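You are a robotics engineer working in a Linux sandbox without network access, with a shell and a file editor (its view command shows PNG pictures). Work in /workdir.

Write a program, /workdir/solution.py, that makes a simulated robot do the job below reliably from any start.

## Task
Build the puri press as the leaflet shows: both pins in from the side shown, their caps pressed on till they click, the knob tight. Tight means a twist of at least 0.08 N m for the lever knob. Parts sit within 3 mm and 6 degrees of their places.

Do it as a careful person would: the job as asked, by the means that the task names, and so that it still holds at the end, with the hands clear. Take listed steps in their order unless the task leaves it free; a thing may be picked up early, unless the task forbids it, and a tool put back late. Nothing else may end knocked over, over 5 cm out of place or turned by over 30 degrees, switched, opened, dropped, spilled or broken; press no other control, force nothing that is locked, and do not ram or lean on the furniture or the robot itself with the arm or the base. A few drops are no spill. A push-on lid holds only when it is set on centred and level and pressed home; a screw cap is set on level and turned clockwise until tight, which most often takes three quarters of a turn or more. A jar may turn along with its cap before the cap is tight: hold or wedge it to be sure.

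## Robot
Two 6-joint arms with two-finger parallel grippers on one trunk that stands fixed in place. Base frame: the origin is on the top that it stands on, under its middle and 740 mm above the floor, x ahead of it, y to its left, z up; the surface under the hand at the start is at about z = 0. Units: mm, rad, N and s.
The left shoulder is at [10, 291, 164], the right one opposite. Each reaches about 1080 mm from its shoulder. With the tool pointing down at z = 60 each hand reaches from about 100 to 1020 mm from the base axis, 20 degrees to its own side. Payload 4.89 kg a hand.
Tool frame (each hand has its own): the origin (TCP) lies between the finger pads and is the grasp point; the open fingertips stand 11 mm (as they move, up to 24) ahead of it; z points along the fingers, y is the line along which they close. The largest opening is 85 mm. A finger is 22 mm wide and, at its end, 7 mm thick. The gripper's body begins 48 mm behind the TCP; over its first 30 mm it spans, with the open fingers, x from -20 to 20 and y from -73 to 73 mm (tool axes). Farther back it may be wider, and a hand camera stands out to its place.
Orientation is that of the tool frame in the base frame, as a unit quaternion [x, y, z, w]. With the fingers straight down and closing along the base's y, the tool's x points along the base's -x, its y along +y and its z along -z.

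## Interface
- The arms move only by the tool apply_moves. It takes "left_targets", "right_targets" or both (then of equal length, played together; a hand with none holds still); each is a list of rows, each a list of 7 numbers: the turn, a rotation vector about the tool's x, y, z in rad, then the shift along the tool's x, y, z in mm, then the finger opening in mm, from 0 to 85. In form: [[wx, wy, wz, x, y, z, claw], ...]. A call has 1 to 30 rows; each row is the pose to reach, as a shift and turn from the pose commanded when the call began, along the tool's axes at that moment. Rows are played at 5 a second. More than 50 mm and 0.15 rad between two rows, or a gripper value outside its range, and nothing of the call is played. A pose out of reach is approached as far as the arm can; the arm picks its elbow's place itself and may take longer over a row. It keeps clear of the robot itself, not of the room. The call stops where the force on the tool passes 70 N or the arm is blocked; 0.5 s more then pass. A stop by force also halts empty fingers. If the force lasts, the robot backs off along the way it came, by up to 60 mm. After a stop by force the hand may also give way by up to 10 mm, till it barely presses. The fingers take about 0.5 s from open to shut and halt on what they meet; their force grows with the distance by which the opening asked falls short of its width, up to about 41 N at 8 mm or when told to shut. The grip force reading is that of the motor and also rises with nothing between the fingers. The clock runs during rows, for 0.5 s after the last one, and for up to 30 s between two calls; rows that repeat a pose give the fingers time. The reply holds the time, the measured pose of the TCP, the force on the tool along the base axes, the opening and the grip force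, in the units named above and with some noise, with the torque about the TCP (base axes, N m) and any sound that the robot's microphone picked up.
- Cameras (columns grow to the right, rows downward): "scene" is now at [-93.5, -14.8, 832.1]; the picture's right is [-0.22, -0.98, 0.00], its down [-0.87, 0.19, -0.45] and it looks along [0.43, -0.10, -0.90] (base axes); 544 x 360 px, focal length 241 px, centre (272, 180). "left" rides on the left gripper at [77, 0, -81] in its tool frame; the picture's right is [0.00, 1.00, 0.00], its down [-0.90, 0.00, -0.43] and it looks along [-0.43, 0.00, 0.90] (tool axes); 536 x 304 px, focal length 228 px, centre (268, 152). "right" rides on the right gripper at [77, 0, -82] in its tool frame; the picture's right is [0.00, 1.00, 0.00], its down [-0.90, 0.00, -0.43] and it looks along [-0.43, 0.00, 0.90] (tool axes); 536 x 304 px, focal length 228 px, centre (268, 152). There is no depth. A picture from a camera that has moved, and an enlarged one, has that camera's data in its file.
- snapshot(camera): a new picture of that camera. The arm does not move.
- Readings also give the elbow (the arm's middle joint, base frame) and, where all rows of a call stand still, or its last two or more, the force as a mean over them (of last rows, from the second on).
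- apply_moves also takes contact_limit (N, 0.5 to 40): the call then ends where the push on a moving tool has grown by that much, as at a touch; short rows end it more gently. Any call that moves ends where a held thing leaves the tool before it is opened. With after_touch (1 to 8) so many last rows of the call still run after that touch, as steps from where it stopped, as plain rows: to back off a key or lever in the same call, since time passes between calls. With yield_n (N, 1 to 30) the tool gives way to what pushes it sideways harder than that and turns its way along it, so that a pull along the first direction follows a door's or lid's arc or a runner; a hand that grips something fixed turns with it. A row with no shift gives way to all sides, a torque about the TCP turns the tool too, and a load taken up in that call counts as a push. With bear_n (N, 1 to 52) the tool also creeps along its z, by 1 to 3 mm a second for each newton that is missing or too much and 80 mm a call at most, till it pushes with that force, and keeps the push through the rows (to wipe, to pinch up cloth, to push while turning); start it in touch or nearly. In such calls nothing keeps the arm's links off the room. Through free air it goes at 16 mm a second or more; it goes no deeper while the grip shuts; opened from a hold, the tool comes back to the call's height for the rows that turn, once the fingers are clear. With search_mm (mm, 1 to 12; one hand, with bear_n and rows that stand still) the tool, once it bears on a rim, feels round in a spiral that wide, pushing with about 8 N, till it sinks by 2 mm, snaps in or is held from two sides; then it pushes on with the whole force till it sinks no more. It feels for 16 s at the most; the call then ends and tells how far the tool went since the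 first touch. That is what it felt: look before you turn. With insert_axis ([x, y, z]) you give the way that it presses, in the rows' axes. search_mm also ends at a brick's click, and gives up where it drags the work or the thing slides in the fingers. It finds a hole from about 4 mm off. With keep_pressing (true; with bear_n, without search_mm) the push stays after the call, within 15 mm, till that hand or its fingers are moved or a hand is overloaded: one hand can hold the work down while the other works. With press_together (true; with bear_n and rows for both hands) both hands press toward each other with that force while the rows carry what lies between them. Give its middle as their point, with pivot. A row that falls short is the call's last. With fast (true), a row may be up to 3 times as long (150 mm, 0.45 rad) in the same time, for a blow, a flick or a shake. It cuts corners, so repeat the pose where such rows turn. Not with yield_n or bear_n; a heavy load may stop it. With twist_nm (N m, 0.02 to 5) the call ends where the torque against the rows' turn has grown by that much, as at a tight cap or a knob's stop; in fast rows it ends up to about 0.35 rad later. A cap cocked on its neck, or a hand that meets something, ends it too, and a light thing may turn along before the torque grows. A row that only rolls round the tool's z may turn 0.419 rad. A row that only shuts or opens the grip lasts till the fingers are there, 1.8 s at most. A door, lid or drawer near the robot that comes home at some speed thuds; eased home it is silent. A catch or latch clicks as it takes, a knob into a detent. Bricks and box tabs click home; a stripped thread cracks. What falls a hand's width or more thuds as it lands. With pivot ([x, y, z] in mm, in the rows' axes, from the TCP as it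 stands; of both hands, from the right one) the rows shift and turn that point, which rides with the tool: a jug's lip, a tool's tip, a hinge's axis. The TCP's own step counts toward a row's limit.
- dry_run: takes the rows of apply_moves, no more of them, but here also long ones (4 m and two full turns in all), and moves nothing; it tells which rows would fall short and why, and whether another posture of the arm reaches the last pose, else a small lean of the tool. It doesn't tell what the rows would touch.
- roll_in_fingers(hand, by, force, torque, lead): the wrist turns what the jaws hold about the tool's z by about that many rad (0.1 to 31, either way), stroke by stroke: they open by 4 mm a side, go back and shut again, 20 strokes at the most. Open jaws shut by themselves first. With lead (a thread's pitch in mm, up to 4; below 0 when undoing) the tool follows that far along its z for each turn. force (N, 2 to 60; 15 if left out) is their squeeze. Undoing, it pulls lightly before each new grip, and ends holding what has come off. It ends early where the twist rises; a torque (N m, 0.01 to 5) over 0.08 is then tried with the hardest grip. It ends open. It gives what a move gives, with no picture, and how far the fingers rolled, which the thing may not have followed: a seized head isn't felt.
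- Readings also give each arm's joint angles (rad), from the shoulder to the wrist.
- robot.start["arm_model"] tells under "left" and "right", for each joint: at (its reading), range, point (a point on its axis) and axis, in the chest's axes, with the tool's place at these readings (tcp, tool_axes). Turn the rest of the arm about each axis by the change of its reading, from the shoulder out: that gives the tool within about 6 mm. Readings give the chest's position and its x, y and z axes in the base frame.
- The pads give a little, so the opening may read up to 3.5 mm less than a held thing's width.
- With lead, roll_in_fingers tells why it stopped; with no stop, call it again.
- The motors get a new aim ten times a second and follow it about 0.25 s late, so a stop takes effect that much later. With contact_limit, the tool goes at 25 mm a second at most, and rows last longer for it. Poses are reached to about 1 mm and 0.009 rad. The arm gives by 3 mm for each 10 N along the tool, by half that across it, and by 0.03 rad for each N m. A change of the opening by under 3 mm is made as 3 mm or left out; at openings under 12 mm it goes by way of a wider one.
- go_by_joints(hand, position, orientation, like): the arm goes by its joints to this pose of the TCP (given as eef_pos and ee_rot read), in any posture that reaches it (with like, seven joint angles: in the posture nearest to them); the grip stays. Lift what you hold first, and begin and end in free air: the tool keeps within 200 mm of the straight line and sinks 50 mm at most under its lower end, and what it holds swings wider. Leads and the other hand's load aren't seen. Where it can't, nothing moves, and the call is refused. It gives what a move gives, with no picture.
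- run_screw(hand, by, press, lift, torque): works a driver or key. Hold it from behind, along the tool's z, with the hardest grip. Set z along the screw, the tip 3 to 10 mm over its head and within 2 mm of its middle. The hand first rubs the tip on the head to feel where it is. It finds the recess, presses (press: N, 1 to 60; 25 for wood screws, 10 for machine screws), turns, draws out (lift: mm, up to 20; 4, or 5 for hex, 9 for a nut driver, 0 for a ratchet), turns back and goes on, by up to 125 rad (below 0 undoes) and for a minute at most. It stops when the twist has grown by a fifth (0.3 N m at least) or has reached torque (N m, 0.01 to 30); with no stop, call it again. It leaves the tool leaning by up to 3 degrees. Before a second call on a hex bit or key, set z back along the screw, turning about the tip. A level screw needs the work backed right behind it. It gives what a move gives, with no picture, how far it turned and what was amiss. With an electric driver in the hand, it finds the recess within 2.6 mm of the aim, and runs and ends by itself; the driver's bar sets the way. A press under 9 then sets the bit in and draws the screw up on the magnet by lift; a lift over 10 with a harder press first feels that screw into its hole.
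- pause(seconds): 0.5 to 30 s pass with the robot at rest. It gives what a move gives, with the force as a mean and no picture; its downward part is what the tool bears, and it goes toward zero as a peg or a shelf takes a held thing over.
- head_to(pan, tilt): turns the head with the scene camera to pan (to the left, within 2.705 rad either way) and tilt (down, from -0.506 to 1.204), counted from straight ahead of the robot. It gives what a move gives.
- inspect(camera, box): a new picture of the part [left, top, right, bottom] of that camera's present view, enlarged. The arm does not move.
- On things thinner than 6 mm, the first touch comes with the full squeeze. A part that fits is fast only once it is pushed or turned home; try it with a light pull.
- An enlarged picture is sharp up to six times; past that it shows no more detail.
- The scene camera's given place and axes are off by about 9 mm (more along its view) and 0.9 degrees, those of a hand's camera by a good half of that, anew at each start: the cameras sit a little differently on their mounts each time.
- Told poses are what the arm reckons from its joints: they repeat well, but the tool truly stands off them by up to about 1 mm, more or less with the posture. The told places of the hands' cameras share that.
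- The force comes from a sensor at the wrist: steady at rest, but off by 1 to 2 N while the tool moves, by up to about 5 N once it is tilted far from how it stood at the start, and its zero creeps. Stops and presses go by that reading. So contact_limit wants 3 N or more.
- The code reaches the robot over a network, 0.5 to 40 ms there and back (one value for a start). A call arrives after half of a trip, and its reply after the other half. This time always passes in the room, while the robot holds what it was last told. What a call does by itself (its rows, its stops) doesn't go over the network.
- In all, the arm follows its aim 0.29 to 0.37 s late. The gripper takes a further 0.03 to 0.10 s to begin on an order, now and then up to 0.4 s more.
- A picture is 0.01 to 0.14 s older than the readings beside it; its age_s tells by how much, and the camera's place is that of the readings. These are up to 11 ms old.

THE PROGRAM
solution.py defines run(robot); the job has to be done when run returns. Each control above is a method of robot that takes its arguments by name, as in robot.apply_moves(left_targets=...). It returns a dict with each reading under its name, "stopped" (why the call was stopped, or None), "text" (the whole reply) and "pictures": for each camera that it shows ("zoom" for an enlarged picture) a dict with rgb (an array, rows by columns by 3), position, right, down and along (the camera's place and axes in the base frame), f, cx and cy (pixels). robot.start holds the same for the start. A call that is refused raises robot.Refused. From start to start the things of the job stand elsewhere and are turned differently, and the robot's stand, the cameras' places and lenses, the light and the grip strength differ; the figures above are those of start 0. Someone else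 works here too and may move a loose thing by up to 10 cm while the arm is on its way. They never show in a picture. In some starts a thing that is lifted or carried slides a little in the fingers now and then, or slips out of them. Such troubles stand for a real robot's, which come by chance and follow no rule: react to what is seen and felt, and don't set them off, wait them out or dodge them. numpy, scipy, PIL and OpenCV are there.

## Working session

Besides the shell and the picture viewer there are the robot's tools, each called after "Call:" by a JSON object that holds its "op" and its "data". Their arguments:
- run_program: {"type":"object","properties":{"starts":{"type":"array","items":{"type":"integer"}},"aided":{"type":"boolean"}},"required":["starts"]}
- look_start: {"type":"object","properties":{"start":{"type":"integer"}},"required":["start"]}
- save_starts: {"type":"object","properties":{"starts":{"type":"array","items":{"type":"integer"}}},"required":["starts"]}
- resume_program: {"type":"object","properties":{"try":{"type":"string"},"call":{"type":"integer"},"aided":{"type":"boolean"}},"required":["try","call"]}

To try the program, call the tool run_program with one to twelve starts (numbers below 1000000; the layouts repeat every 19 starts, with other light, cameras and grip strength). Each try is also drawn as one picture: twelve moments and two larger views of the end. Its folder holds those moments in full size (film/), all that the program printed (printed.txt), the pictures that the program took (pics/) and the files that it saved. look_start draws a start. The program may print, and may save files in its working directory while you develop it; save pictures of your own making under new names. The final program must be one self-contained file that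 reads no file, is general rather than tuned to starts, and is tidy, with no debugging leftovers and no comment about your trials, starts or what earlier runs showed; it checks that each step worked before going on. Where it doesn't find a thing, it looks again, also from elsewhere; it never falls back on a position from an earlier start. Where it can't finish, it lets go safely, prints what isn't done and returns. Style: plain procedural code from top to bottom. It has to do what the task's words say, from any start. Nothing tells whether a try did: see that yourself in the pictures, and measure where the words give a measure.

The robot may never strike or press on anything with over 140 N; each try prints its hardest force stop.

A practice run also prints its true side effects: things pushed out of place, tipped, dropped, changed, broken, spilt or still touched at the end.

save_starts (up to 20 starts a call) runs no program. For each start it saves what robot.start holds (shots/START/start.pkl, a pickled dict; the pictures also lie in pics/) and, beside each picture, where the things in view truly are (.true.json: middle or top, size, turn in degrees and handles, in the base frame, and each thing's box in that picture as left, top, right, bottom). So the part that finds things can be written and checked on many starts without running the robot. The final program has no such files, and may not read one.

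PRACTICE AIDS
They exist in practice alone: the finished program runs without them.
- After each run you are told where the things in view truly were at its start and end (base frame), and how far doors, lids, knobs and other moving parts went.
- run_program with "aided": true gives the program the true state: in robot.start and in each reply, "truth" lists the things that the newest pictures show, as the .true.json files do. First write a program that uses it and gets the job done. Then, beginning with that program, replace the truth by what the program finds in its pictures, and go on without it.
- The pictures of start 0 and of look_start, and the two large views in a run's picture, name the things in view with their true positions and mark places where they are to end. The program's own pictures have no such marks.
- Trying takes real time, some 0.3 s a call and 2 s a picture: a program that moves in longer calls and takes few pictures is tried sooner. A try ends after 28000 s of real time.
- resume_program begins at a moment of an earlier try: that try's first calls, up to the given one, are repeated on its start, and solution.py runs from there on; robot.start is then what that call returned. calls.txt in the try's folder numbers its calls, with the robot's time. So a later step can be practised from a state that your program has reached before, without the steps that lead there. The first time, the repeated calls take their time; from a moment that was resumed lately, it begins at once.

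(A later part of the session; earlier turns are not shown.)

```bash
cd /workdir; cut -c1-260 runs/013_start31/log.txt | head -120
```

```text
   8.0     7  calibrate 0
  13.9    15    <lookout left [334.  23. 172.] z[-0.05  0.   -1.  ] x[-1.   -0.    0.05] dry 4
  18.0    20    <lookout left [334.  84. 140.] z[-0.   -0.44 -0.9 ] x[ 0.    0.9  -0.44] dry 6
  24.5    28    <lookout left [335.  26. 145.] z[-0.  0. -1.] x[-0.34 -0.94 -0.  ] dry 12
  30.9    34    <lookout right [333.  24. 173.] z[-0.04 -0.   -1.  ] x[-1.    0.    0.04] dry 15
  35.0    38    <lookout right [334. -36. 140.] z[-0.01  0.44 -0.9 ] x[-0.   -0.9  -0.44] dry 17
  41.9    44    <lookout right [334.  22. 145.] z[ 0.   -0.01 -1.  ] x[-0.01  1.   -0.01] dry 19
  45.2    54  <calibrate [330.9  50.7  31.1] z[-0.  0.  1.] yaw0.2 L[  0.85   3.87 -11.89  -0.35   0.02  -0.16] R[-2.14  2.32  5.35  0.06  0.29 -0.59] sh [0.76 0.73 0.72 0.68 0.74 0.74 0.69]
  45.2    54  overview ()
  53.9    60    <lookout left [346. 220. 332.] z[-0.23  0.   -0.97] x[-0.97  0.01  0.23] dry 22
  58.7    65    <lookout right [ 347. -119.  330.] z[-0.25 -0.   -0.97] x[-0.97  0.    0.25] dry 25
  61.3   125  <take_stock d000
        leaflet [510.2  91.7   0.3] z[ 0. -0.  1.] yaw-0.8 0.64
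        base [330.9  50.7  31.1] z[-0.  0.  1.] yaw0.2 0.66
        plate [354.9 247.3  15.7] z[ 0.01 -0.01  1.  ] yaw0.4 0.53
        far pin [235.7 193.1  26.2] z[-0.  1.  0.] yaw90.1 0.73
        far cap [ 309.  -182.8   28.1] z[1.   0.   0.06] yaw-1.6 0.64
        lever [ 342.  -104.6   24.9] z[-0.   -0.01  1.  ] yaw0.1 0.63
        near pin [235.5 297.3  25.9] z[-0.01  1.    0.01] yaw90.8 0.52
        near cap [ 249.3 -184.5   23.4] z[0.04 0.03 1.  ] yaw-0.1 0.67
        knob [ 407.6 -232.9   27.4] z[-0.01  0.02  1.  ] yaw177.4 0.81
  61.3   125  build PLATE
  94.7   150    <lookout left [345. 205. 175.] z[ 0.06  0.2  -0.98] x[-0.25 -0.95 -0.2 ] dry 28
  99.5   155    <lookout left [324. 278. 176.] z[ 0.13 -0.15 -0.98] x[-0.68  0.71 -0.2 ] dry 30
  99.5   156    <identify plate True [354.1 245.4  18.1] z[0. 0. 1.] yaw0.2 sh [0.55 0.66] d001
  99.5   157    <plan_pick left [369. 245.  43.] z[-0. -0. -1.] x[-1. -0.  0.] rest None dry 32
 104.3   162    <identify plate True [354.1 245.5  18.3] z[0. 0. 1.] yaw0.1 sh [0.65 0.65 0.81] d002
 109.0   166    <feel left short -0.2 F[-0.1 -0.3  1. ]
 112.2   171    <pick_up opening 18.0 grip 43.8
 112.2   171    line_up plate
 117.5   179      <lookout right [305. -90. 207.] z[ 0.07  0.08 -0.99] x[-0.64 -0.76 -0.1 ] dry 37
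 117.5   181      <measure plate rel [-0.94  0.53 50.59] rot [-0.   -0.    0.01] base [331.04  50.36  10.68] 0.03 sh [0.   0.7  0.81 0.74] off 0.32 inhand [1.01 0.35 0.47] -0.000 d003
 119.8   185      <measure plate rel [-1.23 -4.85 27.06] rot [-0.01 -0.    0.05] base [332.77  55.58  10.24] -2.70 sh [0.   0.48 0.8  0.78] off 0.15 inhand [0.79 0.49 0.23] -0.002 d004
 121.7   189      !! measure the base isn't where it was
 121.7   189      !! line_up the base isn't where it was
 121.7   189    overview (0.0,)
 124.5   194      <lookout left [348. 225. 330.] z[-0.24  0.   -0.97] x[-0.97  0.01  0.24] dry 39
 129.5   203      <lookout right [ 348. -114.  331.] z[-0.24 -0.   -0.97] x[-0.97  0.    0.24] dry 42
 132.2   213    line_up plate
 143.8   230      <lookout right [456. -54. 199.] z[-0.14  0.46 -0.88] x[ 0.25 -0.84 -0.48] dry 47
 143.8   233      <measure plate rel [-2.36  2.03 46.74] rot [ 0.   -0.   -0.01] base [331.12  50.06  11.12] 0.07 sh [0.   0.74 0.8  0.83] off 0.17 inhand [1.42 0.25 0.16] 0.000 d005
 146.2   238      <measure plate rel [-0.46  0.15 26.46] rot [ 0. -0.  0.] base [331.32  49.82  11.37] -0.02 sh [0.   0.67 0.77 0.77] off 0.13 inhand [0.86 0.12 0.39] -0.001 d006
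 151.6   245    <take_note stopped in row 20 (left hand): the force on the tool changed [] FL[ 1.   0.1 -3.4] FR[-0.3 -0.3 -0.9]
 151.6   245    <feel left short 2.6 F[ 1.   0.1 -3.4]
 152.5   247    <lower left height -0.4 F[ 0.1  0.5 -4. ]
 155.6   251    check plate
 155.6   253      <measure plate rel [ 0.73 -0.26 -0.26] rot [-0. -0.  0.] base [331.15  49.88  11.15] 0.10 sh [0.69 0.71 0.78 0.73] off 0.26 d007
 155.6   253  build FAR PIN
 164.5   262    <lookout left [229. 167. 159.] z[ 0.06  0.2  -0.98] x[-0.26 -0.94 -0.21] dry 50
 169.3   268    <lookout left [216. 213. 159.] z[ 0.14 -0.15 -0.98] x[-0.68  0.7  -0.2 ] dry 52
 169.3   269    <identify far pin True [235.7 193.2  25.7] z[-0.    1.   -0.01] yaw-89.7 sh [0.59 0.73] d008
 169.3   270    <plan_pick left [236. 221.  44.] z[ 0.   -0.01 -1.  ] x[-0.    1.   -0.01] rest None dry 54
 172.4   274    <identify far pin True [235.8 193.2  25.7] z[-0.    1.   -0.01] yaw-89.8 sh [0.57 0.73 0.84] d009
 176.9   278    <feel left short 0.1 F[ 0.9  0.  -0.5]
 180.2   284    <pick_up opening 15.7 grip 44.0
 180.2   284    line_up far pin
 185.7   293      <lookout right [352. -12. 200.] z[ 0.31  0.37 -0.88] x[-0.56 -0.67 -0.48] dry 59
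 185.7   296      <measure far pin rel [ -0.52 -48.66   5.49] rot [-0.01 -0.01  1.  ] base [331.04  49.92  11.13] 0.26 sh [0.62 0.68 0.74 0.74] off 0.32 inhand [ 0.54 -0.73  0.35] 0.005 d010
 188.5   301      <measure far pin rel [ 1.08  1.09 59.5 ] rot [-0.02 -0.04  1.  ] base [330.32  49.31  11.07] 0.44 sh [0.37 0.55 0.76 0.77] off 0.29 inhand [ 0.6  -1.08  1.58] 0.038 d011
 190.4   306      <measure far pin rel [-0.4  -0.5  59.27] rot [0.02 0.03 1.  ] base [330.68  49.64  11.22] 0.56 sh [0.36 0.56 0.75 0.74] off 0.20 inhand [ 1.09 -1.09  1.17] 0.014 d012
 192.4   311      <measure far pin rel [-0.52 -0.09 57.69] rot [-0.02 -0.02  1.  ] base [330.46  49.81  11.2 ] 0.48 sh [0.37 0.56 0.73 0.8 ] off 0.37 inhand [ 0.22 -1.3   1.16] 0.042 d013
 194.3   316      <measure far pin rel [ 0.45  0.15 59.1 ] rot [-0.02 -0.02  1.  ] base [330.18  49.93  11.35] 0.43 sh [0.36 0.56 0.71 0.72] off 0.53 inhand [ 0.14 -1.34  1.17] 0.070 d014
 196.2   320      <measure far pin rel [-0.19  0.19 59.67] rot [0.02 0.04 1.  ] base [330.71  50.06  11.28] 0.51 sh [0.37 0.56 0.7  0.65] off 0.40 inhand [ 1.04 -1.31  1.03] 0.024 d015
 196.2   320      !! line_up the far pin won't line up
 196.2   320    line_up far pin
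 206.7   339      <lookout right [457. -34. 199.] z[-0.14  0.46 -0.88] x[ 0.25 -0.84 -0.48] dry 64
 206.7   341      <measure far pin rel [ -0.99 -49.43   6.1 ] rot [-0.02 -0.01  1.  ] base [330.85  50.06  11.46] 0.28 sh [0.62 0.72 0.76 0.79] off 0.26 inhand [ 0.32 -1.14  0.37] 0.005 d016
 209.6   347      <measure far pin rel [-0.23  0.22 59.79] rot [0.   0.02 1.  ] base [330.85  49.76  11.22] 0.48 sh [0.38 0.46 0.71 0.79] off 0.18 inhand [ 0.74 -1.2   0.94] -0.017 d017
 211.6   352      <measure far pin rel [-0.18  0.33 58.47] rot [-0.    0.01  1.  ] base [330.76  50.05  11.43] 0.30 sh [0.37 0.45 0.72 0.88] off 0.23 inhand [ 0.84 -1.06  1.13] -0.023 d018
 218.9   365    <feel left short 0.8 F[ 0.5  0.3 -0.7]
 222.0   369    check far pin
 222.0   371      <measure far pin rel [-0.11  1.09  5.45] rot [-0.02  0.02  1.  ] base [330.97  50.37  11.94] 0.11 sh [0.69 0.71 0.8  0.77] off 0.45 d019
 222.0   371  build FAR CAP
 233.3   384    <lookout right [ 297. -166.  149.] z[ 0.12 -0.17 -0.98] x[-0.57  0.79 -0.2 ] dry 72
 237.6   389    <lookout right [ 294. -198.  148.] z[ 0.15  0.14 -0.98] x[-0.68 -0.7  -0.21] dry 74
 237.6   391    <identify far cap True [ 306.8 -182.9   30.5] z[0.96 0.03 0.27] yaw0.9 sh [0.57 0.43] d020
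 237.6   393    <plan_pick right [ 310. -183.   51.] z[ 0.08  0.   -1.  ] x[1.   0.03 0.08] rest None dry 76
 245.3   401    <identify far cap True [ 308.7 -182.5   27.3] z[ 0.01 -1.    0.  ] yaw-89.3 sh [0.71 0.74 0.66] d021
 245.3   401    !! pick_up the far cap lies otherwise than it seemed
 253.9   427    <lookout right [ 288. -184.  149.] z[ 0.21  0.02 -0.98] x[-0.97 -0.1  -0.21] dry 113
 256.4   431    <lookout right [ 294. -198.  148.] z[ 0.14  0.15 -0.98] x[-0.68 -0.7  -0.2 ] dry 115
 256.4   432    <identify far cap True [ 308.2 -182.7   28.2] z[ 0.01 -1.   -0.01] yaw88.8 sh [0.85 0.74] d022
 256.4   433    <plan_pick right [ 308. -188.   47.] z[-0.    0.01 -1.  ] x[ 0.01 -1.   -0.01] rest None dry 117
 259.4   438    <identify far cap True [ 308.4 -182.7   28. ] z[ 0.01 -1.   -0.01] yaw90.0 sh [0.78 0.8  0.75] d023
 263.8   442    <feel right short -0.3 F[ 0.6 -0.2  0.2]
 267.1   447    <pick_up opening 17.7 grip 44.3
 267.1   447    line_up far cap
 273.9   460      <lookout left [457. 135. 202.] z[-0.13 -0.47 -0.88] x[ 0.25  0.84 -0.48] dry 122
 273.9   463      !! measure the base isn't where it was
 273.9   463      !! line_up the base isn't where it was
 273.9   463    overview (0.0,)
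 279.1   471      <lookout left [347. 220. 332.] z[-0.24 -0.   -0.97] x[-0.97  0.    0.24] dry 124
 285.0   483      <lookout right [ 345. -119.  332.] z[-0.24 -0.   -0.97] x[-0.97  0.    0.24] dry 127
 287.7   493    line_up far cap
 299.2   513      <lookout left [436. 139. 199.] z[-0.06 -0.48 -0.88] x[ 0.09  0.87 -0.48] dry 132
 299.2   515      <measure far cap rel [-0.63 53.9   1.99] rot [-0.   -0.54  0.84] base [331.14  50.14  10.87] 0.15 sh [0.64 0.54 0.77 0.59 0.57 0.48] off 0.27 inhand [ 1.45  0.37 -6.09] -0.573 d024
 301.6   519      <take_note None ['right hand out of reach, approached as far as the arm can: row 4 (row 4: the arm would meet the other arm; short by 1.0 mm and 0.07 rad)'] FL[ 0.3  1.  -0.7] FR[ 0.8  0.  -0.4]
 301.6   519      !! line_up the right hand didn't get where it was sent
 301.6   519    line_up far cap
 310.7   534      <lookout left [355. 115. 201.] z[ 0.3  -0.38 -0.88] x[-0.55  0.68 -0.48] dry 137
 310.7   537      <measure far cap rel [-0.21 55.71 -0.91] rot [ 0.   -0.12  0.99] base [331.15  50.19  11.2 ] 0.07 sh [0.62 0.64 0.78 0.6  0.43 0.51] off 0.45 inhand [-0.95  0.63 -6.56] -0.122 d025
 313.3   543      <measure far cap rel [ 0.48 -1.23 16.91] rot [0.   0.32 0.95] base [330.92  50.12  11.14] 0.15 sh [0.66 0.42 0.56 0.67 0.74 0.7 ] off 0.33 inhand [-0.93  0.5  -3.78] 0.205 d026
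 315.8   549      <measure far cap rel [ 0.64  0.19 16.24] rot [0.01 0.01 1.  ] base [330.89  50.33  11.45] 0.08 sh [0.65 0.58 0.71 0.62 0.68 0.74] off 0.40 inhand [-0.62  0.62 -4.13] 0.214 d027
 317.9   554      <measure far cap rel [ 0.68  1.32 16.3 ] rot [ 0. -0.  1.] base [330.93  50.27  11.24] 0.12 sh [0.64 0.58 0.58 0.72 0.68 0.75] off 0.35 inhand [-0.41  0.62 -3.74] 0.211 d028
 319.9   559      <measure far cap rel [ 0.65  2.06 15.46] rot [ 0. -0.  1.] base [330.97  50.2   11.27] 0.15 sh [0.62 0.58 0.63 0.   0.67 0.75] off 0.30 inhand [-0.63  0.58 -3.82] 0.211 d029
 321.9   564      <measure far cap rel [-0.35  2.04 16.47] rot [-0. -0.  1.] base [330.98  49.96  11.35] 0.19 sh [0.63 0.56 0.36 0.53 0.68 0.75] off 0.36 inhand [-0.43  0.89 -3.84] 0.210 d030
 331.3   584    <take_note stopped in row 13 (left hand): the force on the tool changed [] FL[ 0.1  0.4 -0.6] FR[ 0.4 -0.3 -0.9]
 331.3   584    <feel left short 7.5 F[ 0.1  0.4 -0.6]
 331.3   584    <brace left [427. 107.  54.] z[-0.   -0.39 -0.92] x[-0.01  0.92 -0.39] dry 140
 334.3   591    <take_note stopped in row 13 (right hand): the force on the tool change [] FL[-0.1  1.2 -0.3] FR[ 0.5  0.  -0.7]
 334.3   591    <feel right short 5.1 F[ 0.5  0.  -0.7]
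 340.5   608    <take_note None ['heard: snap'] FL[ 0.3 19.9  0.6] FR[ -0.4 -15.4  -1.7]
 341.6   611    <squeeze True FL[ 0.4 11.6 -0.5] FR[ 0.3 -7.5 -2.2]
 346.5   623    check far cap
 351.0   630      <lookout left [316.  50. 201.] z[ 0.47 -0.09 -0.88] x[-0.86  0.17 -0.48] dry 142
 351.0   632      <measure far cap rel [ 0.38 -0.41  1.48] rot [-0.01 -0.    1.  ] base [331.04  48.92  11.27] -1.39 sh [0.8  0.62 0.72 0.54 0.82 0.78] off 0.39 d031
 351.0   632  build LEVER
 361.6   646    <lookout right [329. -58. 190.] z[ 0.05 -0.19 -0.98] x[-0.26  0.95 -0.2 ] dry 145
 366.5   654    <lookout right [ 309. -138.  190.] z[ 0.14  0.15 -0.98] x[-0.68 -0.7  -0.2 ] dry 147
 366.5   655    <identify lever True [ 341.  -104.8   27.1] z[-0.    0.01  1.  ] yaw0.2 sh [0.76 0.76] d032
```

```bash
cd /workdir; cut -c1-230 runs/013_start31/log.txt | tail -n +121; tail -5 runs/013_start31/printed.txt; tail -3 runs/013_start31/calls.txt; ls -la --time-style=full-iso runs/013_start31 | head -12
```

```text
 366.5   656    <plan_pick right [ 338. -105.   46.] z[ 0.   -0.01 -1.  ] x[-1. -0. -0.] rest None dry 149
 369.7   662    <identify lever True [ 341.  -104.7   27.2] z[-0.    0.01  1.  ] yaw0.2 sh [0.76 0.76 0.7 ] d033
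 374.3   667    <feel right short 0.2 F[ 0.4 -0.3 -0.1]
 377.6   674    <pick_up opening 15.9 grip 43.6
 377.6   674    line_up lever
 384.4   687      <lookout left [358. 193. 231.] z[-0.07 -0.08 -0.99] x[ 0.64  0.77 -0.1 ] dry 154
 384.4   689      <measure lever rel [ 4.82  0.49 50.14] rot [ 0.    0.04 -0.  ] base [331.15  48.93  11.42] -1.22 sh [0.19 0.6  0.56 0.67] off 0.22 inhand [-4.34 -0.03  0.33] 0.043 d034
 386.4   694      <measure lever rel [ 0.03 -0.25 24.89] rot [ 0.   -0.01 -0.02] base [331.44  50.21  11.23] -0.41 sh [0.   0.44 0.39 0.53] off 0.16 inhand [-3.93 -0.44  1.3 ] 0.032 d035
 388.4   699      <measure lever rel [-1.15 -0.04 27.08] rot [-0.01 -0.01 -0.01] base [332.05  51.46   9.89] 0.60 sh [0.   0.44 0.41 0.61] off 0.10 inhand [-3.71 -0.53  1.58] 0.030 d036
 390.3   704      <measure lever rel [-3.89  5.43 21.18] rot [ 0.   -0.04 -0.03] base [330.13  49.38   9.98] 2.41 sh [0.01 0.38 0.24 0.6 ] off 0.14 inhand [ 2.34 -0.16  6.25] -0.012 d037
 392.2   708      !! measure the base isn't where it was
 392.2   708      !! line_up the base isn't where it was
 392.2   708    overview (0.0,)
 397.4   717      <lookout left [346. 219. 330.] z[-0.24  0.   -0.97] x[-0.97  0.    0.24] dry 156
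 402.0   726      <lookout right [ 345. -120.  330.] z[-0.24 -0.   -0.97] x[-0.97  0.    0.24] dry 159
 404.7   736    line_up lever
 415.5   757      <lookout left [206. 158. 226.] z[ 0.14 -0.46 -0.88] x[-0.25  0.84 -0.48] dry 164
 415.5   759      <measure lever rel [ 4.41  1.36 50.63] rot [-0.01  0.11 -0.01] base [331.35  48.97  11.35] -1.47 sh [0.7  0.5  0.76 0.79] off 0.33 inhand [-0.52 -0.02  0.98] 0.113 d038
 417.6   764      <measure lever rel [ 0.09 -0.61 25.49] rot [-0.   -0.01  0.01] base [331.39  48.8   11.  ] -1.61 sh [0.68 0.32 0.84 0.78] off 0.11 inhand [-0.52 -0.09  1.3 ] 0.112 d039
 423.1   774    <take_note stopped in row 20 (right hand): the force on the tool change [] FL[-0.1  0.7 -0.3] FR[ 1.  -0.1 -1.9]
 423.1   774    <feel right short 3.0 F[ 1.  -0.1 -1.9]
 423.9   776    <lower right height 0.0 F[ 1.2 -0.1 -0.6]
 427.0   780    check lever
 427.0   782      <measure lever rel [ 0.23 -0.56 -0.6 ] rot [-0.02 -0.   -0.  ] base [331.59  49.48  10.92] -1.29 sh [0.7  0.66 0.78 0.77] off 0.21 d040
 427.0   782  build NEAR PIN
 438.1   798    <lookout left [229. 271. 159.] z[ 0.05  0.19 -0.98] x[-0.26 -0.94 -0.2 ] dry 167
 442.6   806    <lookout left [244. 288. 160.] z[-0.06  0.07 -1.  ] x[-0.7   0.71  0.09] dry 172
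 442.6   807    <identify near pin True [235.3 297.1  25.4] z[-0.02  1.   -0.01] yaw-89.3 sh [0.74 0.78] d041
 442.6   809    <plan_pick left [235. 318.  43.] z[-0.01  0.37 -0.93] x[-0.01  0.93  0.37] rest None dry 177
 447.0   814    <identify near pin True [235.2 297.1  25.3] z[-0.02  1.   -0.02] yaw-89.2 sh [0.75 0.75 0.78] d042
 451.4   819    <feel left short 0.0 F[-0.1 -0.8 -0.7]
 454.7   824    <pick_up opening 15.7 grip 43.7
 454.7   824    line_up near pin
 463.2   839      <lookout right [368. -80. 248.] z[-0.49  0.58 -0.65] x[ 0.42 -0.5  -0.76] dry 182
 463.2   841      <measure near pin rel [  0.42 -48.2    4.75] rot [-0.02 -0.03  1.  ] base [331.73  49.26  11.21] -1.50 sh [0.47 0.64 0.78 0.8 ] off 0.33 inhand [ 0.   -0.75  0.25] 0.025 d043
 465.9   847      <measure near pin rel [ 0.95 -0.72 57.75] rot [ 0.01 -0.01  1.  ] base [330.78  50.03  10.89] -1.42 sh [0.07 0.6  0.77 0.87] off 0.45 inhand [-0.25 -0.95 -0.27] 0.037 d044
 467.8   852      <measure near pin rel [-1.03  1.34 59.77] rot [ 0.01 -0.    1.  ] base [331.83  48.95  11.66] -1.45 sh [0.41 0.61 0.76 0.87] off 0.25 inhand [ 0.07 -0.95 -0.21] 0.039 d045
 469.6   856      <measure near pin rel [ 0.09 -0.55 59.03] rot [-0.  0.  1.] base [331.54  49.24  11.43] -1.47 sh [0.42 0.61 0.75 0.71] off 0.24 inhand [ 0.17 -1.07  0.14] 0.038 d046
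 477.1   874    <feel left short 0.4 F[-0.7  0.8 -1.9]
 480.4   878    check near pin
 480.4   880      <measure near pin rel [0.01 1.19 4.99] rot [-0.01  0.01  1.  ] base [331.44  49.18  11.75] -1.47 sh [0.77 0.65 0.81 0.75] off 0.29 d047
 480.4   880  build NEAR CAP
 492.9   901    <lookout right [ 232. -173.  145.] z[ 0.17 -0.11 -0.98] x[-0.81  0.55 -0.2 ] dry 199
 496.5   906    <lookout right [ 234. -199.  144.] z[ 0.14  0.14 -0.98] x[-0.68 -0.7  -0.2 ] dry 201
 496.5   908    <identify near cap False [ 249.3 -184.5   23.4] z[0.04 0.03 1.  ] yaw-0.1 sh [0.3  0.13] d048
 496.5   908    overview (0.0,)
 499.9   912      <lookout left [347. 219. 333.] z[-0.24  0.   -0.97] x[-0.97  0.    0.24] dry 203
 504.7   919      <lookout right [ 347. -121.  332.] z[-0.24  0.   -0.97] x[-0.97 -0.    0.24] dry 206
 517.5   938    <lookout right [ 245. -165.  144.] z[ 0.06 -0.2  -0.98] x[-0.26  0.94 -0.21] dry 209
 522.2   945    <lookout right [ 236. -200.  146.] z[ 0.14  0.15 -0.98] x[-0.68 -0.7  -0.21] dry 211
 522.2   946    <identify near cap False None sh  d049
 527.8   952    <lookout right [ 244. -165.  142.] z[ 0.05 -0.2  -0.98] x[-0.26  0.94 -0.21] dry 213
 532.6   959    <lookout right [ 234. -200.  140.] z[ 0.14  0.15 -0.98] x[-0.68 -0.7  -0.21] dry 215
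 532.6   961    <identify near cap False None sh  d050
 538.2   968    <lookout right [ 244. -165.  140.] z[ 0.06 -0.2  -0.98] x[-0.27  0.94 -0.2 ] dry 217
 543.0   974    <lookout right [ 235. -200.  141.] z[ 0.14  0.14 -0.98] x[-0.69 -0.7  -0.2 ] dry 219
 543.0   975    <identify near cap False None sh  d051
 543.0   975    overview (1.0,)
 546.6   980      <lookout left [276. 305. 314.] z[ 0.09 -0.13 -0.99] x[-0.53  0.83 -0.16] dry 221
 551.1   986      <lookout right [ 275. -207.  315.] z[ 0.08  0.13 -0.99] x[-0.53 -0.83 -0.16] dry 224
 567.2  1015    <lookout right [ 243. -162.  146.] z[ 0.05 -0.2  -0.98] x[-0.26  0.94 -0.2 ] dry 227
 572.0  1021    <lookout right [ 236. -197.  146.] z[ 0.13  0.15 -0.98] x[-0.68 -0.71 -0.2 ] dry 229
 572.0  1022    <identify near cap False None sh  d052
 577.6  1028    <lookout right [ 244. -163.  141.] z[ 0.06 -0.2  -0.98] x[-0.26  0.94 -0.21] dry 231
 582.4  1035    <lookout right [ 235. -197.  140.] z[ 0.14  0.14 -0.98] x[-0.68 -0.7  -0.2 ] dry 233
 582.4  1036    <identify near cap True [ 249.2 -185.2   23.2] z[-0.11 -0.09  0.99] yaw-9.3 sh [0.49 0.34] d053
 582.4  1086    <plan_pick right [ 261. -176.   38.] z[-0.68 -0.53 -0.51] x[-0.4  -0.31  0.86] rest [355. 235.  39.] z[ 0.    0.38 -0.92] x[-0.   -0.92 -0.38] dry 409
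 590.8  1094    <identify near cap False [ 249.2 -185.2   23.2] z[-0.11 -0.09  0.99] yaw-9.3 sh [0.49 0.34 0.33] d054
 590.8  1094    !! pick_up the near cap isn't where it was
 598.4  1102    <lookout right [ 244. -165.  144.] z[ 0.05 -0.2  -0.98] x[-0.26  0.94 -0.21] dry 412
 603.2  1107    <lookout right [ 235. -200.  144.] z[ 0.14  0.15 -0.98] x[-0.68 -0.7  -0.2 ] dry 414
 603.2  1109    <identify near cap False [ 249.2 -185.2   23.2] z[-0.11 -0.09  0.99] yaw-9.3 sh [0.42 0.33] d055
 603.2  1109    overview (0.0,)
 606.4  1112      <lookout left [347. 219. 333.] z[-0.24  0.   -0.97] x[-0.97 -0.    0.24] dry 416
 611.5  1117      <lookout right [ 346. -121.  332.] z[-0.24  0.   -0.97] x[-0.97  0.    0.24] dry 419
 623.9  1138    <lookout right [ 243. -166.  144.] z[ 0.06 -0.2  -0.98] x[-0.27  0.94 -0.21] dry 422
 628.7  1144    <lookout right [ 234. -200.  146.] z[ 0.14  0.15 -0.98] x[-0.69 -0.7  -0.2 ] dry 424
 628.7  1145    <identify near cap True [ 249.4 -185.    23.2] z[-0.14 -0.11  0.98] yaw4.3 sh [0.49 0.38] d056
 628.7  1187    <plan_pick right [ 261. -175.   38.] z[-0.65 -0.53 -0.54] x[-0.42 -0.34  0.84] rest [355. 235.  39.] z[ 0.    0.38 -0.92] x[-0.   -0.92 -0.38] dry 584
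 635.3  1192    <identify near cap True [ 249.5 -183.    26.6] z[-0.19  0.05  0.98] yaw-46.0 sh [0.45 0.22 0.3 ] d057
 640.9  1198    <feel right short -0.3 F[ 0.4  0.6 -1.3]
 645.8  1204    !! pick_up the fingers didn't close on the near cap
 651.9  1210    <lookout right [ 244. -162.  147.] z[ 0.06 -0.2  -0.98] x[-0.26  0.94 -0.21] dry 587
 656.7  1217    <lookout right [ 235. -198.  147.] z[ 0.14  0.15 -0.98] x[-0.68 -0.7  -0.2 ] dry 589
 656.7  1219    <identify near cap True [ 249.3 -185.    23.3] z[-0.15 -0.11  0.98] yaw-8.9 sh [0.48 0.37] d058
 656.7  1262    <plan_pick right [ 261. -176.   38.] z[-0.67 -0.5  -0.55] x[-0.44 -0.33  0.84] rest [355. 235.  39.] z[ 0.    0.38 -0.92] x[-0.   -0.92 -0.38] dry 744
 664.8  1269    <identify near cap True [ 249.5 -183.3   26.5] z[-0.21  0.07  0.97] yaw-49.8 sh [0.39 0.25 0.3 ] d059
 670.4  1275    <feel right short 0.6 F[ 0.3  0.8 -1. ]
 673.9  1282    <pick_up opening 16.8 grip 43.7
 673.9  1282    put_down near cap
 683.6  1303      <take_note stopped in row 7 (right hand): the force on the tool changed [] FL[ 0.  -0.3 -0.1] FR[ 0.  -0.1  0.3]
 683.6  1303      <feel right short 18.4 F[ 0.  -0.1  0.3]
 684.4  1305      <lower right height 3.4 F[ 0.1 -0.1  0.1]
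 695.3  1319    <lookout left [350. 230. 145.] z[ 0.05  0.2  -0.98] x[-0.26 -0.94 -0.21] dry 749
 700.1  1325    <lookout left [340. 263. 145.] z[ 0.15 -0.15 -0.98] x[-0.68  0.7  -0.21] dry 751
 700.1  1327    <identify near cap True [352.8 248.   20.3] z[ 1.    0.02 -0.02] yaw-177.3 sh [0.88 0.84] d060
 703.6  1332    <plan_pick right [358. 248.  39.] z[-0.02 -0.   -1.  ] x[-1.   -0.02  0.02] rest None dry 756
 709.4  1339    <identify near cap True [352.9 247.9  20.3] z[ 1.    0.02 -0.03] yaw-177.5 sh [0.87 0.85 0.75] d061
 713.7  1344    <feel right short 0.2 F[ 0.3  0.  -0.4]
 717.0  1349    <pick_up opening 17.7 grip 43.7
 717.0  1349    line_up near cap
 724.0  1363      <lookout left [218. 213. 232.] z[ 0.01 -0.11 -0.99] x[-0.11  0.99 -0.11] dry 761
 724.0  1365      <measure near cap rel [-0.72 51.08  1.06] rot [ 0.   -0.03  1.  ] base [331.9   49.58  11.55] -1.34 sh [0.67 0.65 0.69 0.74 0.68 0.76] off 0.21 inhand [-0.5  -0.46 -0.31] 0.035 d062
 726.6  1372      <measure near cap rel [ 0.9   0.21 15.94] rot [-0.  0.  1.] base [331.49  49.63  12.09] -1.30 sh [0.63 0.5  0.57 0.45 0.74 0.76] off 0.26 inhand [-0.14 -0.53 -1.03] 0.029 d063
 728.5  1377      <measure near cap rel [ 1.65 -3.25 16.29] rot [0.   0.01 1.  ] base [331.58  49.95  12.  ] -1.27 sh [0.64 0.42 0.54 0.45 0.79 0.75] off 0.15 inhand [-0.41 -0.56 -0.5 ] 0.027 d064
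 730.5  1382      <measure near cap rel [ 0.54  1.5  14.98] rot [ 0. -0.  1.] base [331.47  49.55  12.12] -1.36 sh [0.63 0.49 0.64 0.45 0.73 0.76] off 0.25 inhand [-0.32 -0.65 -0.99] 0.028 d065
 732.5  1387      <measure near cap rel [ 2.2  -2.03 16.11] rot [-0.01  0.01  1.  ] base [331.44  50.06  12.01] -1.24 sh [0.64 0.43 0.62 0.45 0.8  0.77] off 0.26 inhand [-0.22 -0.78 -0.76] 0.028 d066
 734.5  1392      <measure near cap rel [ 1.12 -0.73 15.86] rot [ 0.01 -0.01  1.  ] base [331.39  49.72  11.87] -1.30 sh [0.64 0.5  0.62 0.42 0.77 0.75] off 0.30 inhand [-0.02 -0.65 -0.86] 0.030 d067
 736.7  1396    !! brace the left hand can't get behind the hinge
 736.7  1396    line_up near cap
 746.3  1418      <lookout left [352. 175. 231.] z[-0.06 -0.08 -1.  ] x[ 0.62  0.78 -0.1 ] dry 766
 746.3  1420      <measure near cap rel [-0.85 50.49  0.92] rot [ 0.01 -0.02  1.  ] base [331.65  49.49  11.71] -1.29 sh [0.   0.62 0.55 0.75 0.   0.76] off 0.16 inhand [-0.94 -0.7   0.11] 0.025 d068
 748.8  1427      <measure near cap rel [-0.81 -1.28 15.96] rot [-0.04 -0.01  1.  ] base [330.83  53.32  12.63] 0.73 sh [0.   0.44 0.   0.36 0.   0.72] off 0.09 inhand [-0.86 -0.56 -0.12] 0.025 d069
 750.8  1433      <measure near cap rel [ 2.98  0.03 15.72] rot [0.05 0.   1.  ] base [332.09  48.12  12.91] -2.27 sh [0.   0.45 0.   0.39 0.   0.75] off 0.17 inhand [-0.64 -0.56 -0.46] 0.025 d070
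Setback: the right hand didn't get where it was sent.
Setback: the base isn't where it was.
Setback: the near cap isn't where it was.
Setback: the fingers didn't close on the near cap.
Setback: the left hand can't get behind the hinge.
1169 752.8 s apply_moves
1170 752.8 s inspect
1171 752.8 s inspect
total 6044
drwxr-xr-x  4 agent agent    4096 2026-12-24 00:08:00.229421971 +0000 .
drwxr-xr-x 30 agent agent    4096 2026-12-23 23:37:13.169333670 +0000 ..
-rw-r--r--  1 agent agent   24360 1970-01-01 00:00:00.000000000 +0000 calls.txt
-rw-r--r--  1 agent agent  111396 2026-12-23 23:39:19.113339691 +0000 d000.jpg
-rw-r--r--  1 agent agent   76310 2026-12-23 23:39:50.173658262 +0000 d001.jpg
-rw-r--r--  1 agent agent  111809 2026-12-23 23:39:55.592556426 +0000 d002.jpg
-rw-r--r--  1 agent agent   72766 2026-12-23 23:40:14.607988722 +0000 d003.jpg
-rw-r--r--  1 agent agent   64693 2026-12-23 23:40:19.434876244 +0000 d004.jpg
-rw-r--r--  1 agent agent   75471 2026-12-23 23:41:06.870618639 +0000 d005.jpg
-rw-r--r--  1 agent agent   62935 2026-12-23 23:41:11.874214425 +0000 d006.jpg
-rw-r--r--  1 agent agent   69844 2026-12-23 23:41:26.653785068 +0000 d007.jpg
```

```bash
cd /workdir; cat > dev/stack.py <<'E'
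import sys,cv2,numpy as np,glob
d=glob.glob('/workdir/runs/'+sys.argv[1])[0]; cols=int(sys.argv[2]); ims=[cv2.imread(f'{d}/d{int(n):03d}.jpg') for n in sys.argv[3:]]
w=max(i.shape[1] for i in ims); ims=[np.pad(i,((0,0),(0,w-i.shape[1]),(0,0))) for i in ims]
while len(ims)%cols: ims.append(ims[0]*0)
cv2.imwrite('/workdir/pics/m.png',np.vstack([np.hstack(ims[i:i+cols]) for i in range(0,len(ims),cols)]))
E
python dev/stack.py 013_start31 2 3 4 10 11 24 26 28 29 34 36
```

```text
(no output)
```

View /workdir/pics/m.png

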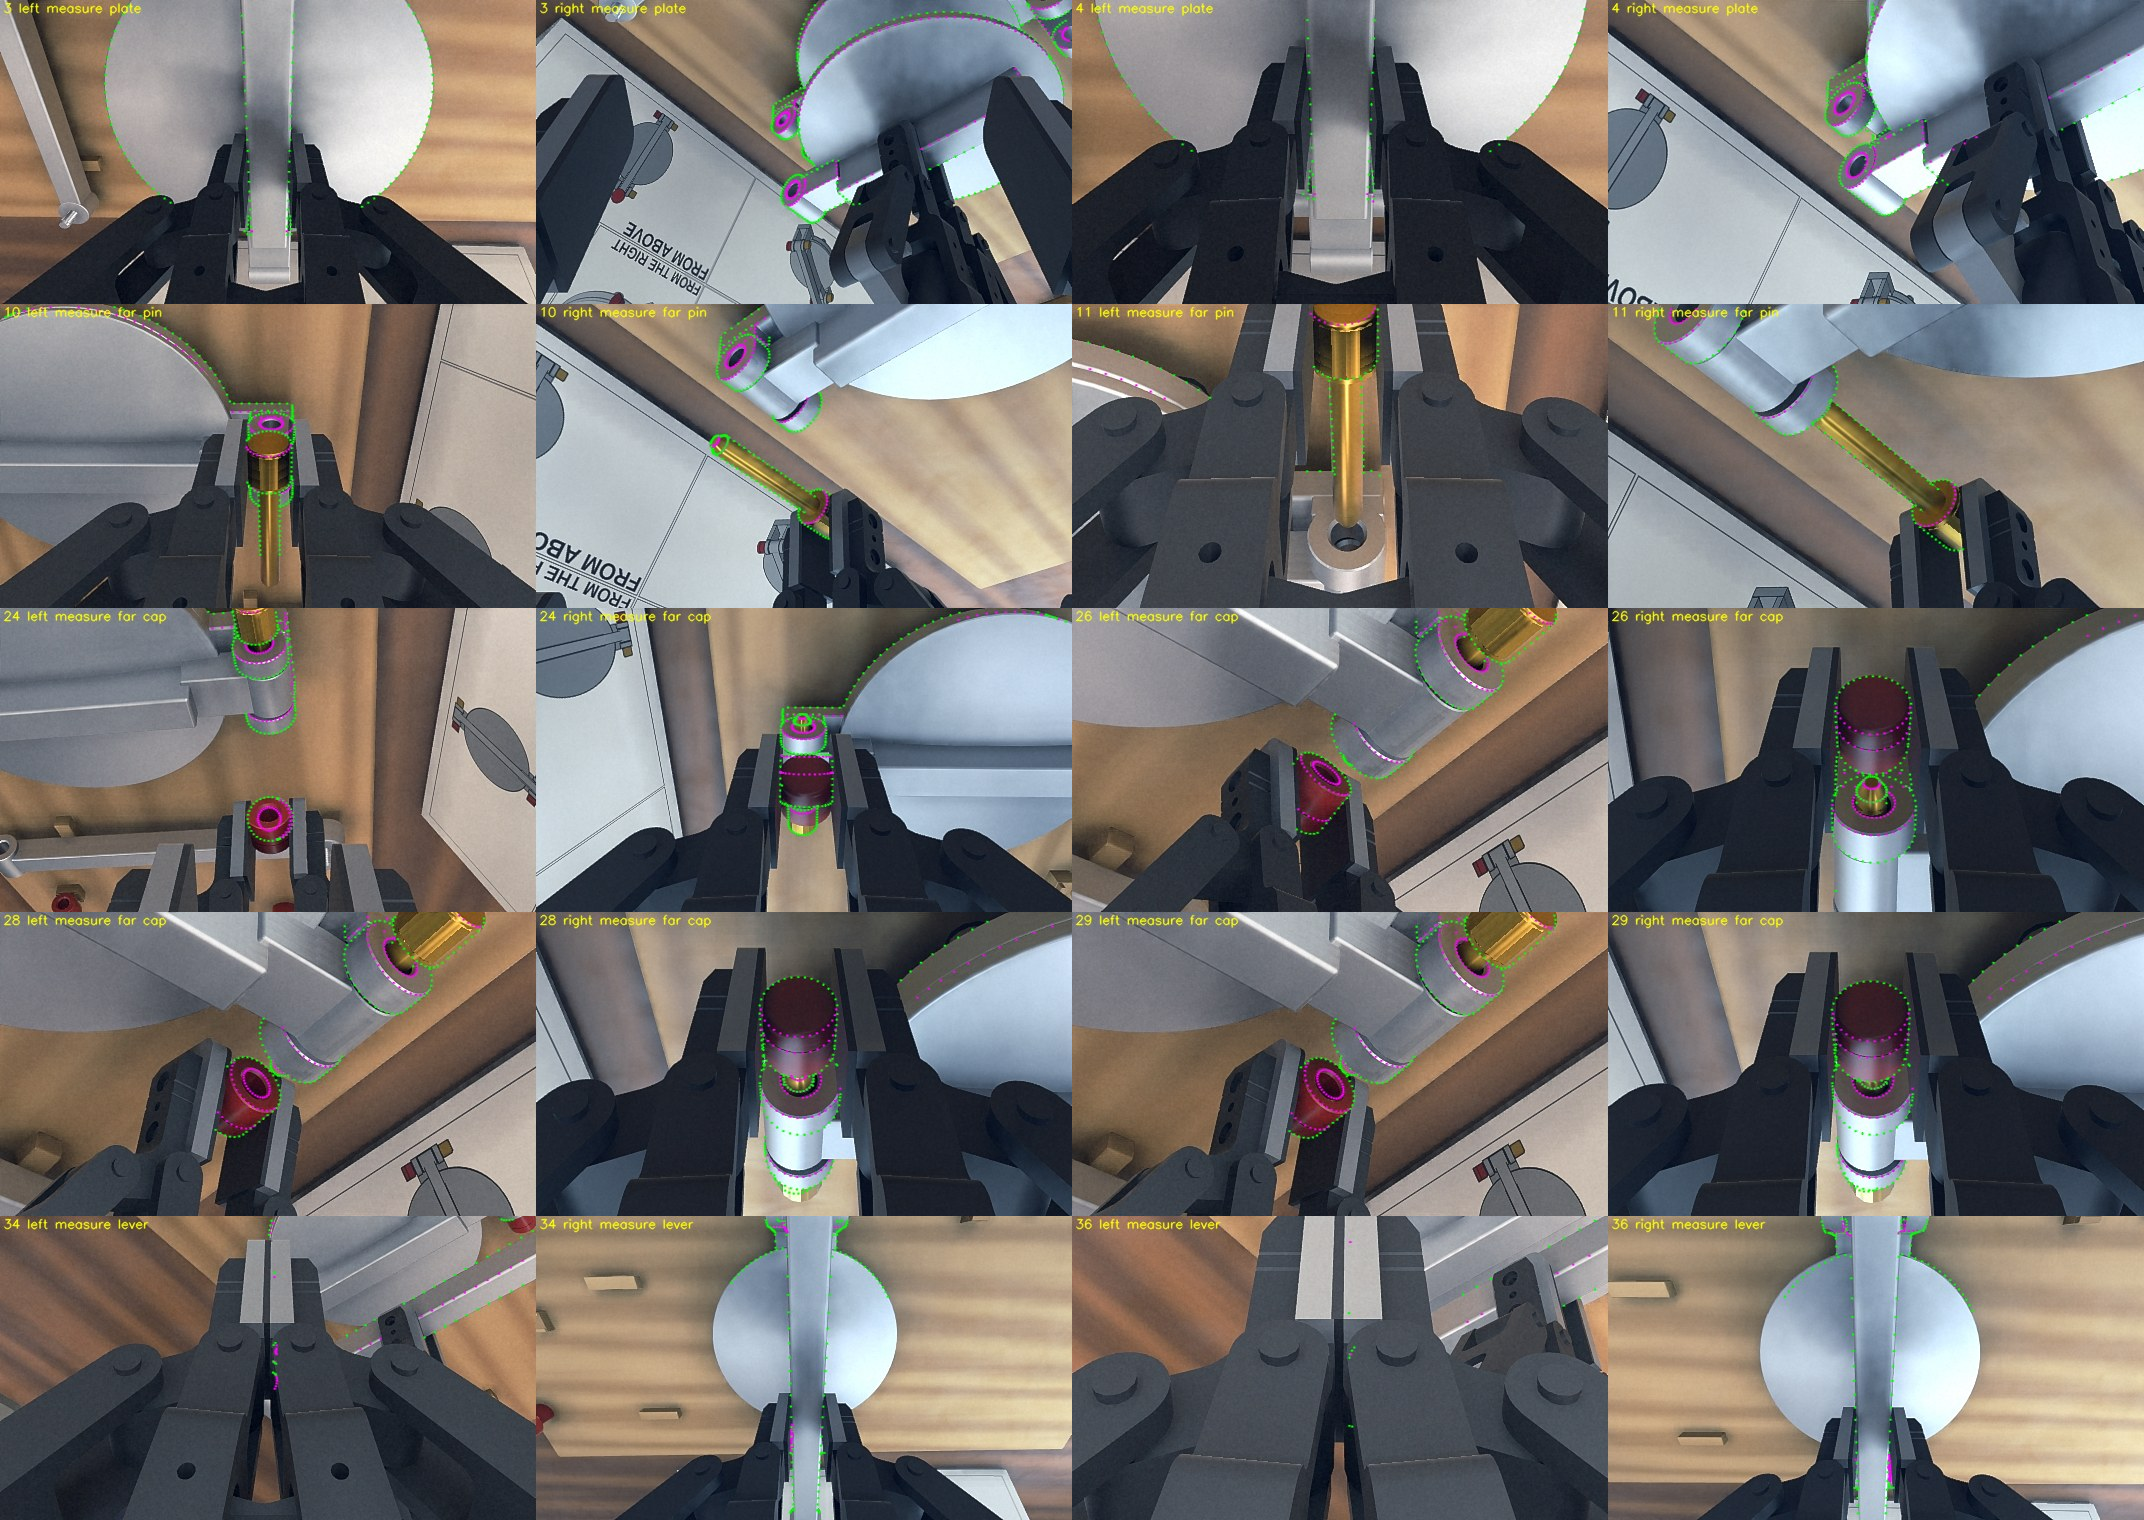

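```bash
cd /workdir; python dev/stack.py 013_start31 2 20 48 49 53 60 62 63 64; ls runs/013_start31/pics | wc -l;  ls runs/013_start31/pics | head -5; cat runs/013_start31/pics/$(ls runs/013_start31/pics | grep json | sed -n 30p)
```

```text
340
000_left.json
000_left.png
000_right.json
000_right.png
000_scene.json
{"position": [284.4, 247.2, 174.3], "right": [-0.0186, 0.9998, -0.0003], "down": [0.9101, 0.0171, 0.4142], "along": [0.4141, 0.0074, -0.9102], "f": 992.4, "cx": 257.8, "cy": 172.9, "age_s": 0.044}
```

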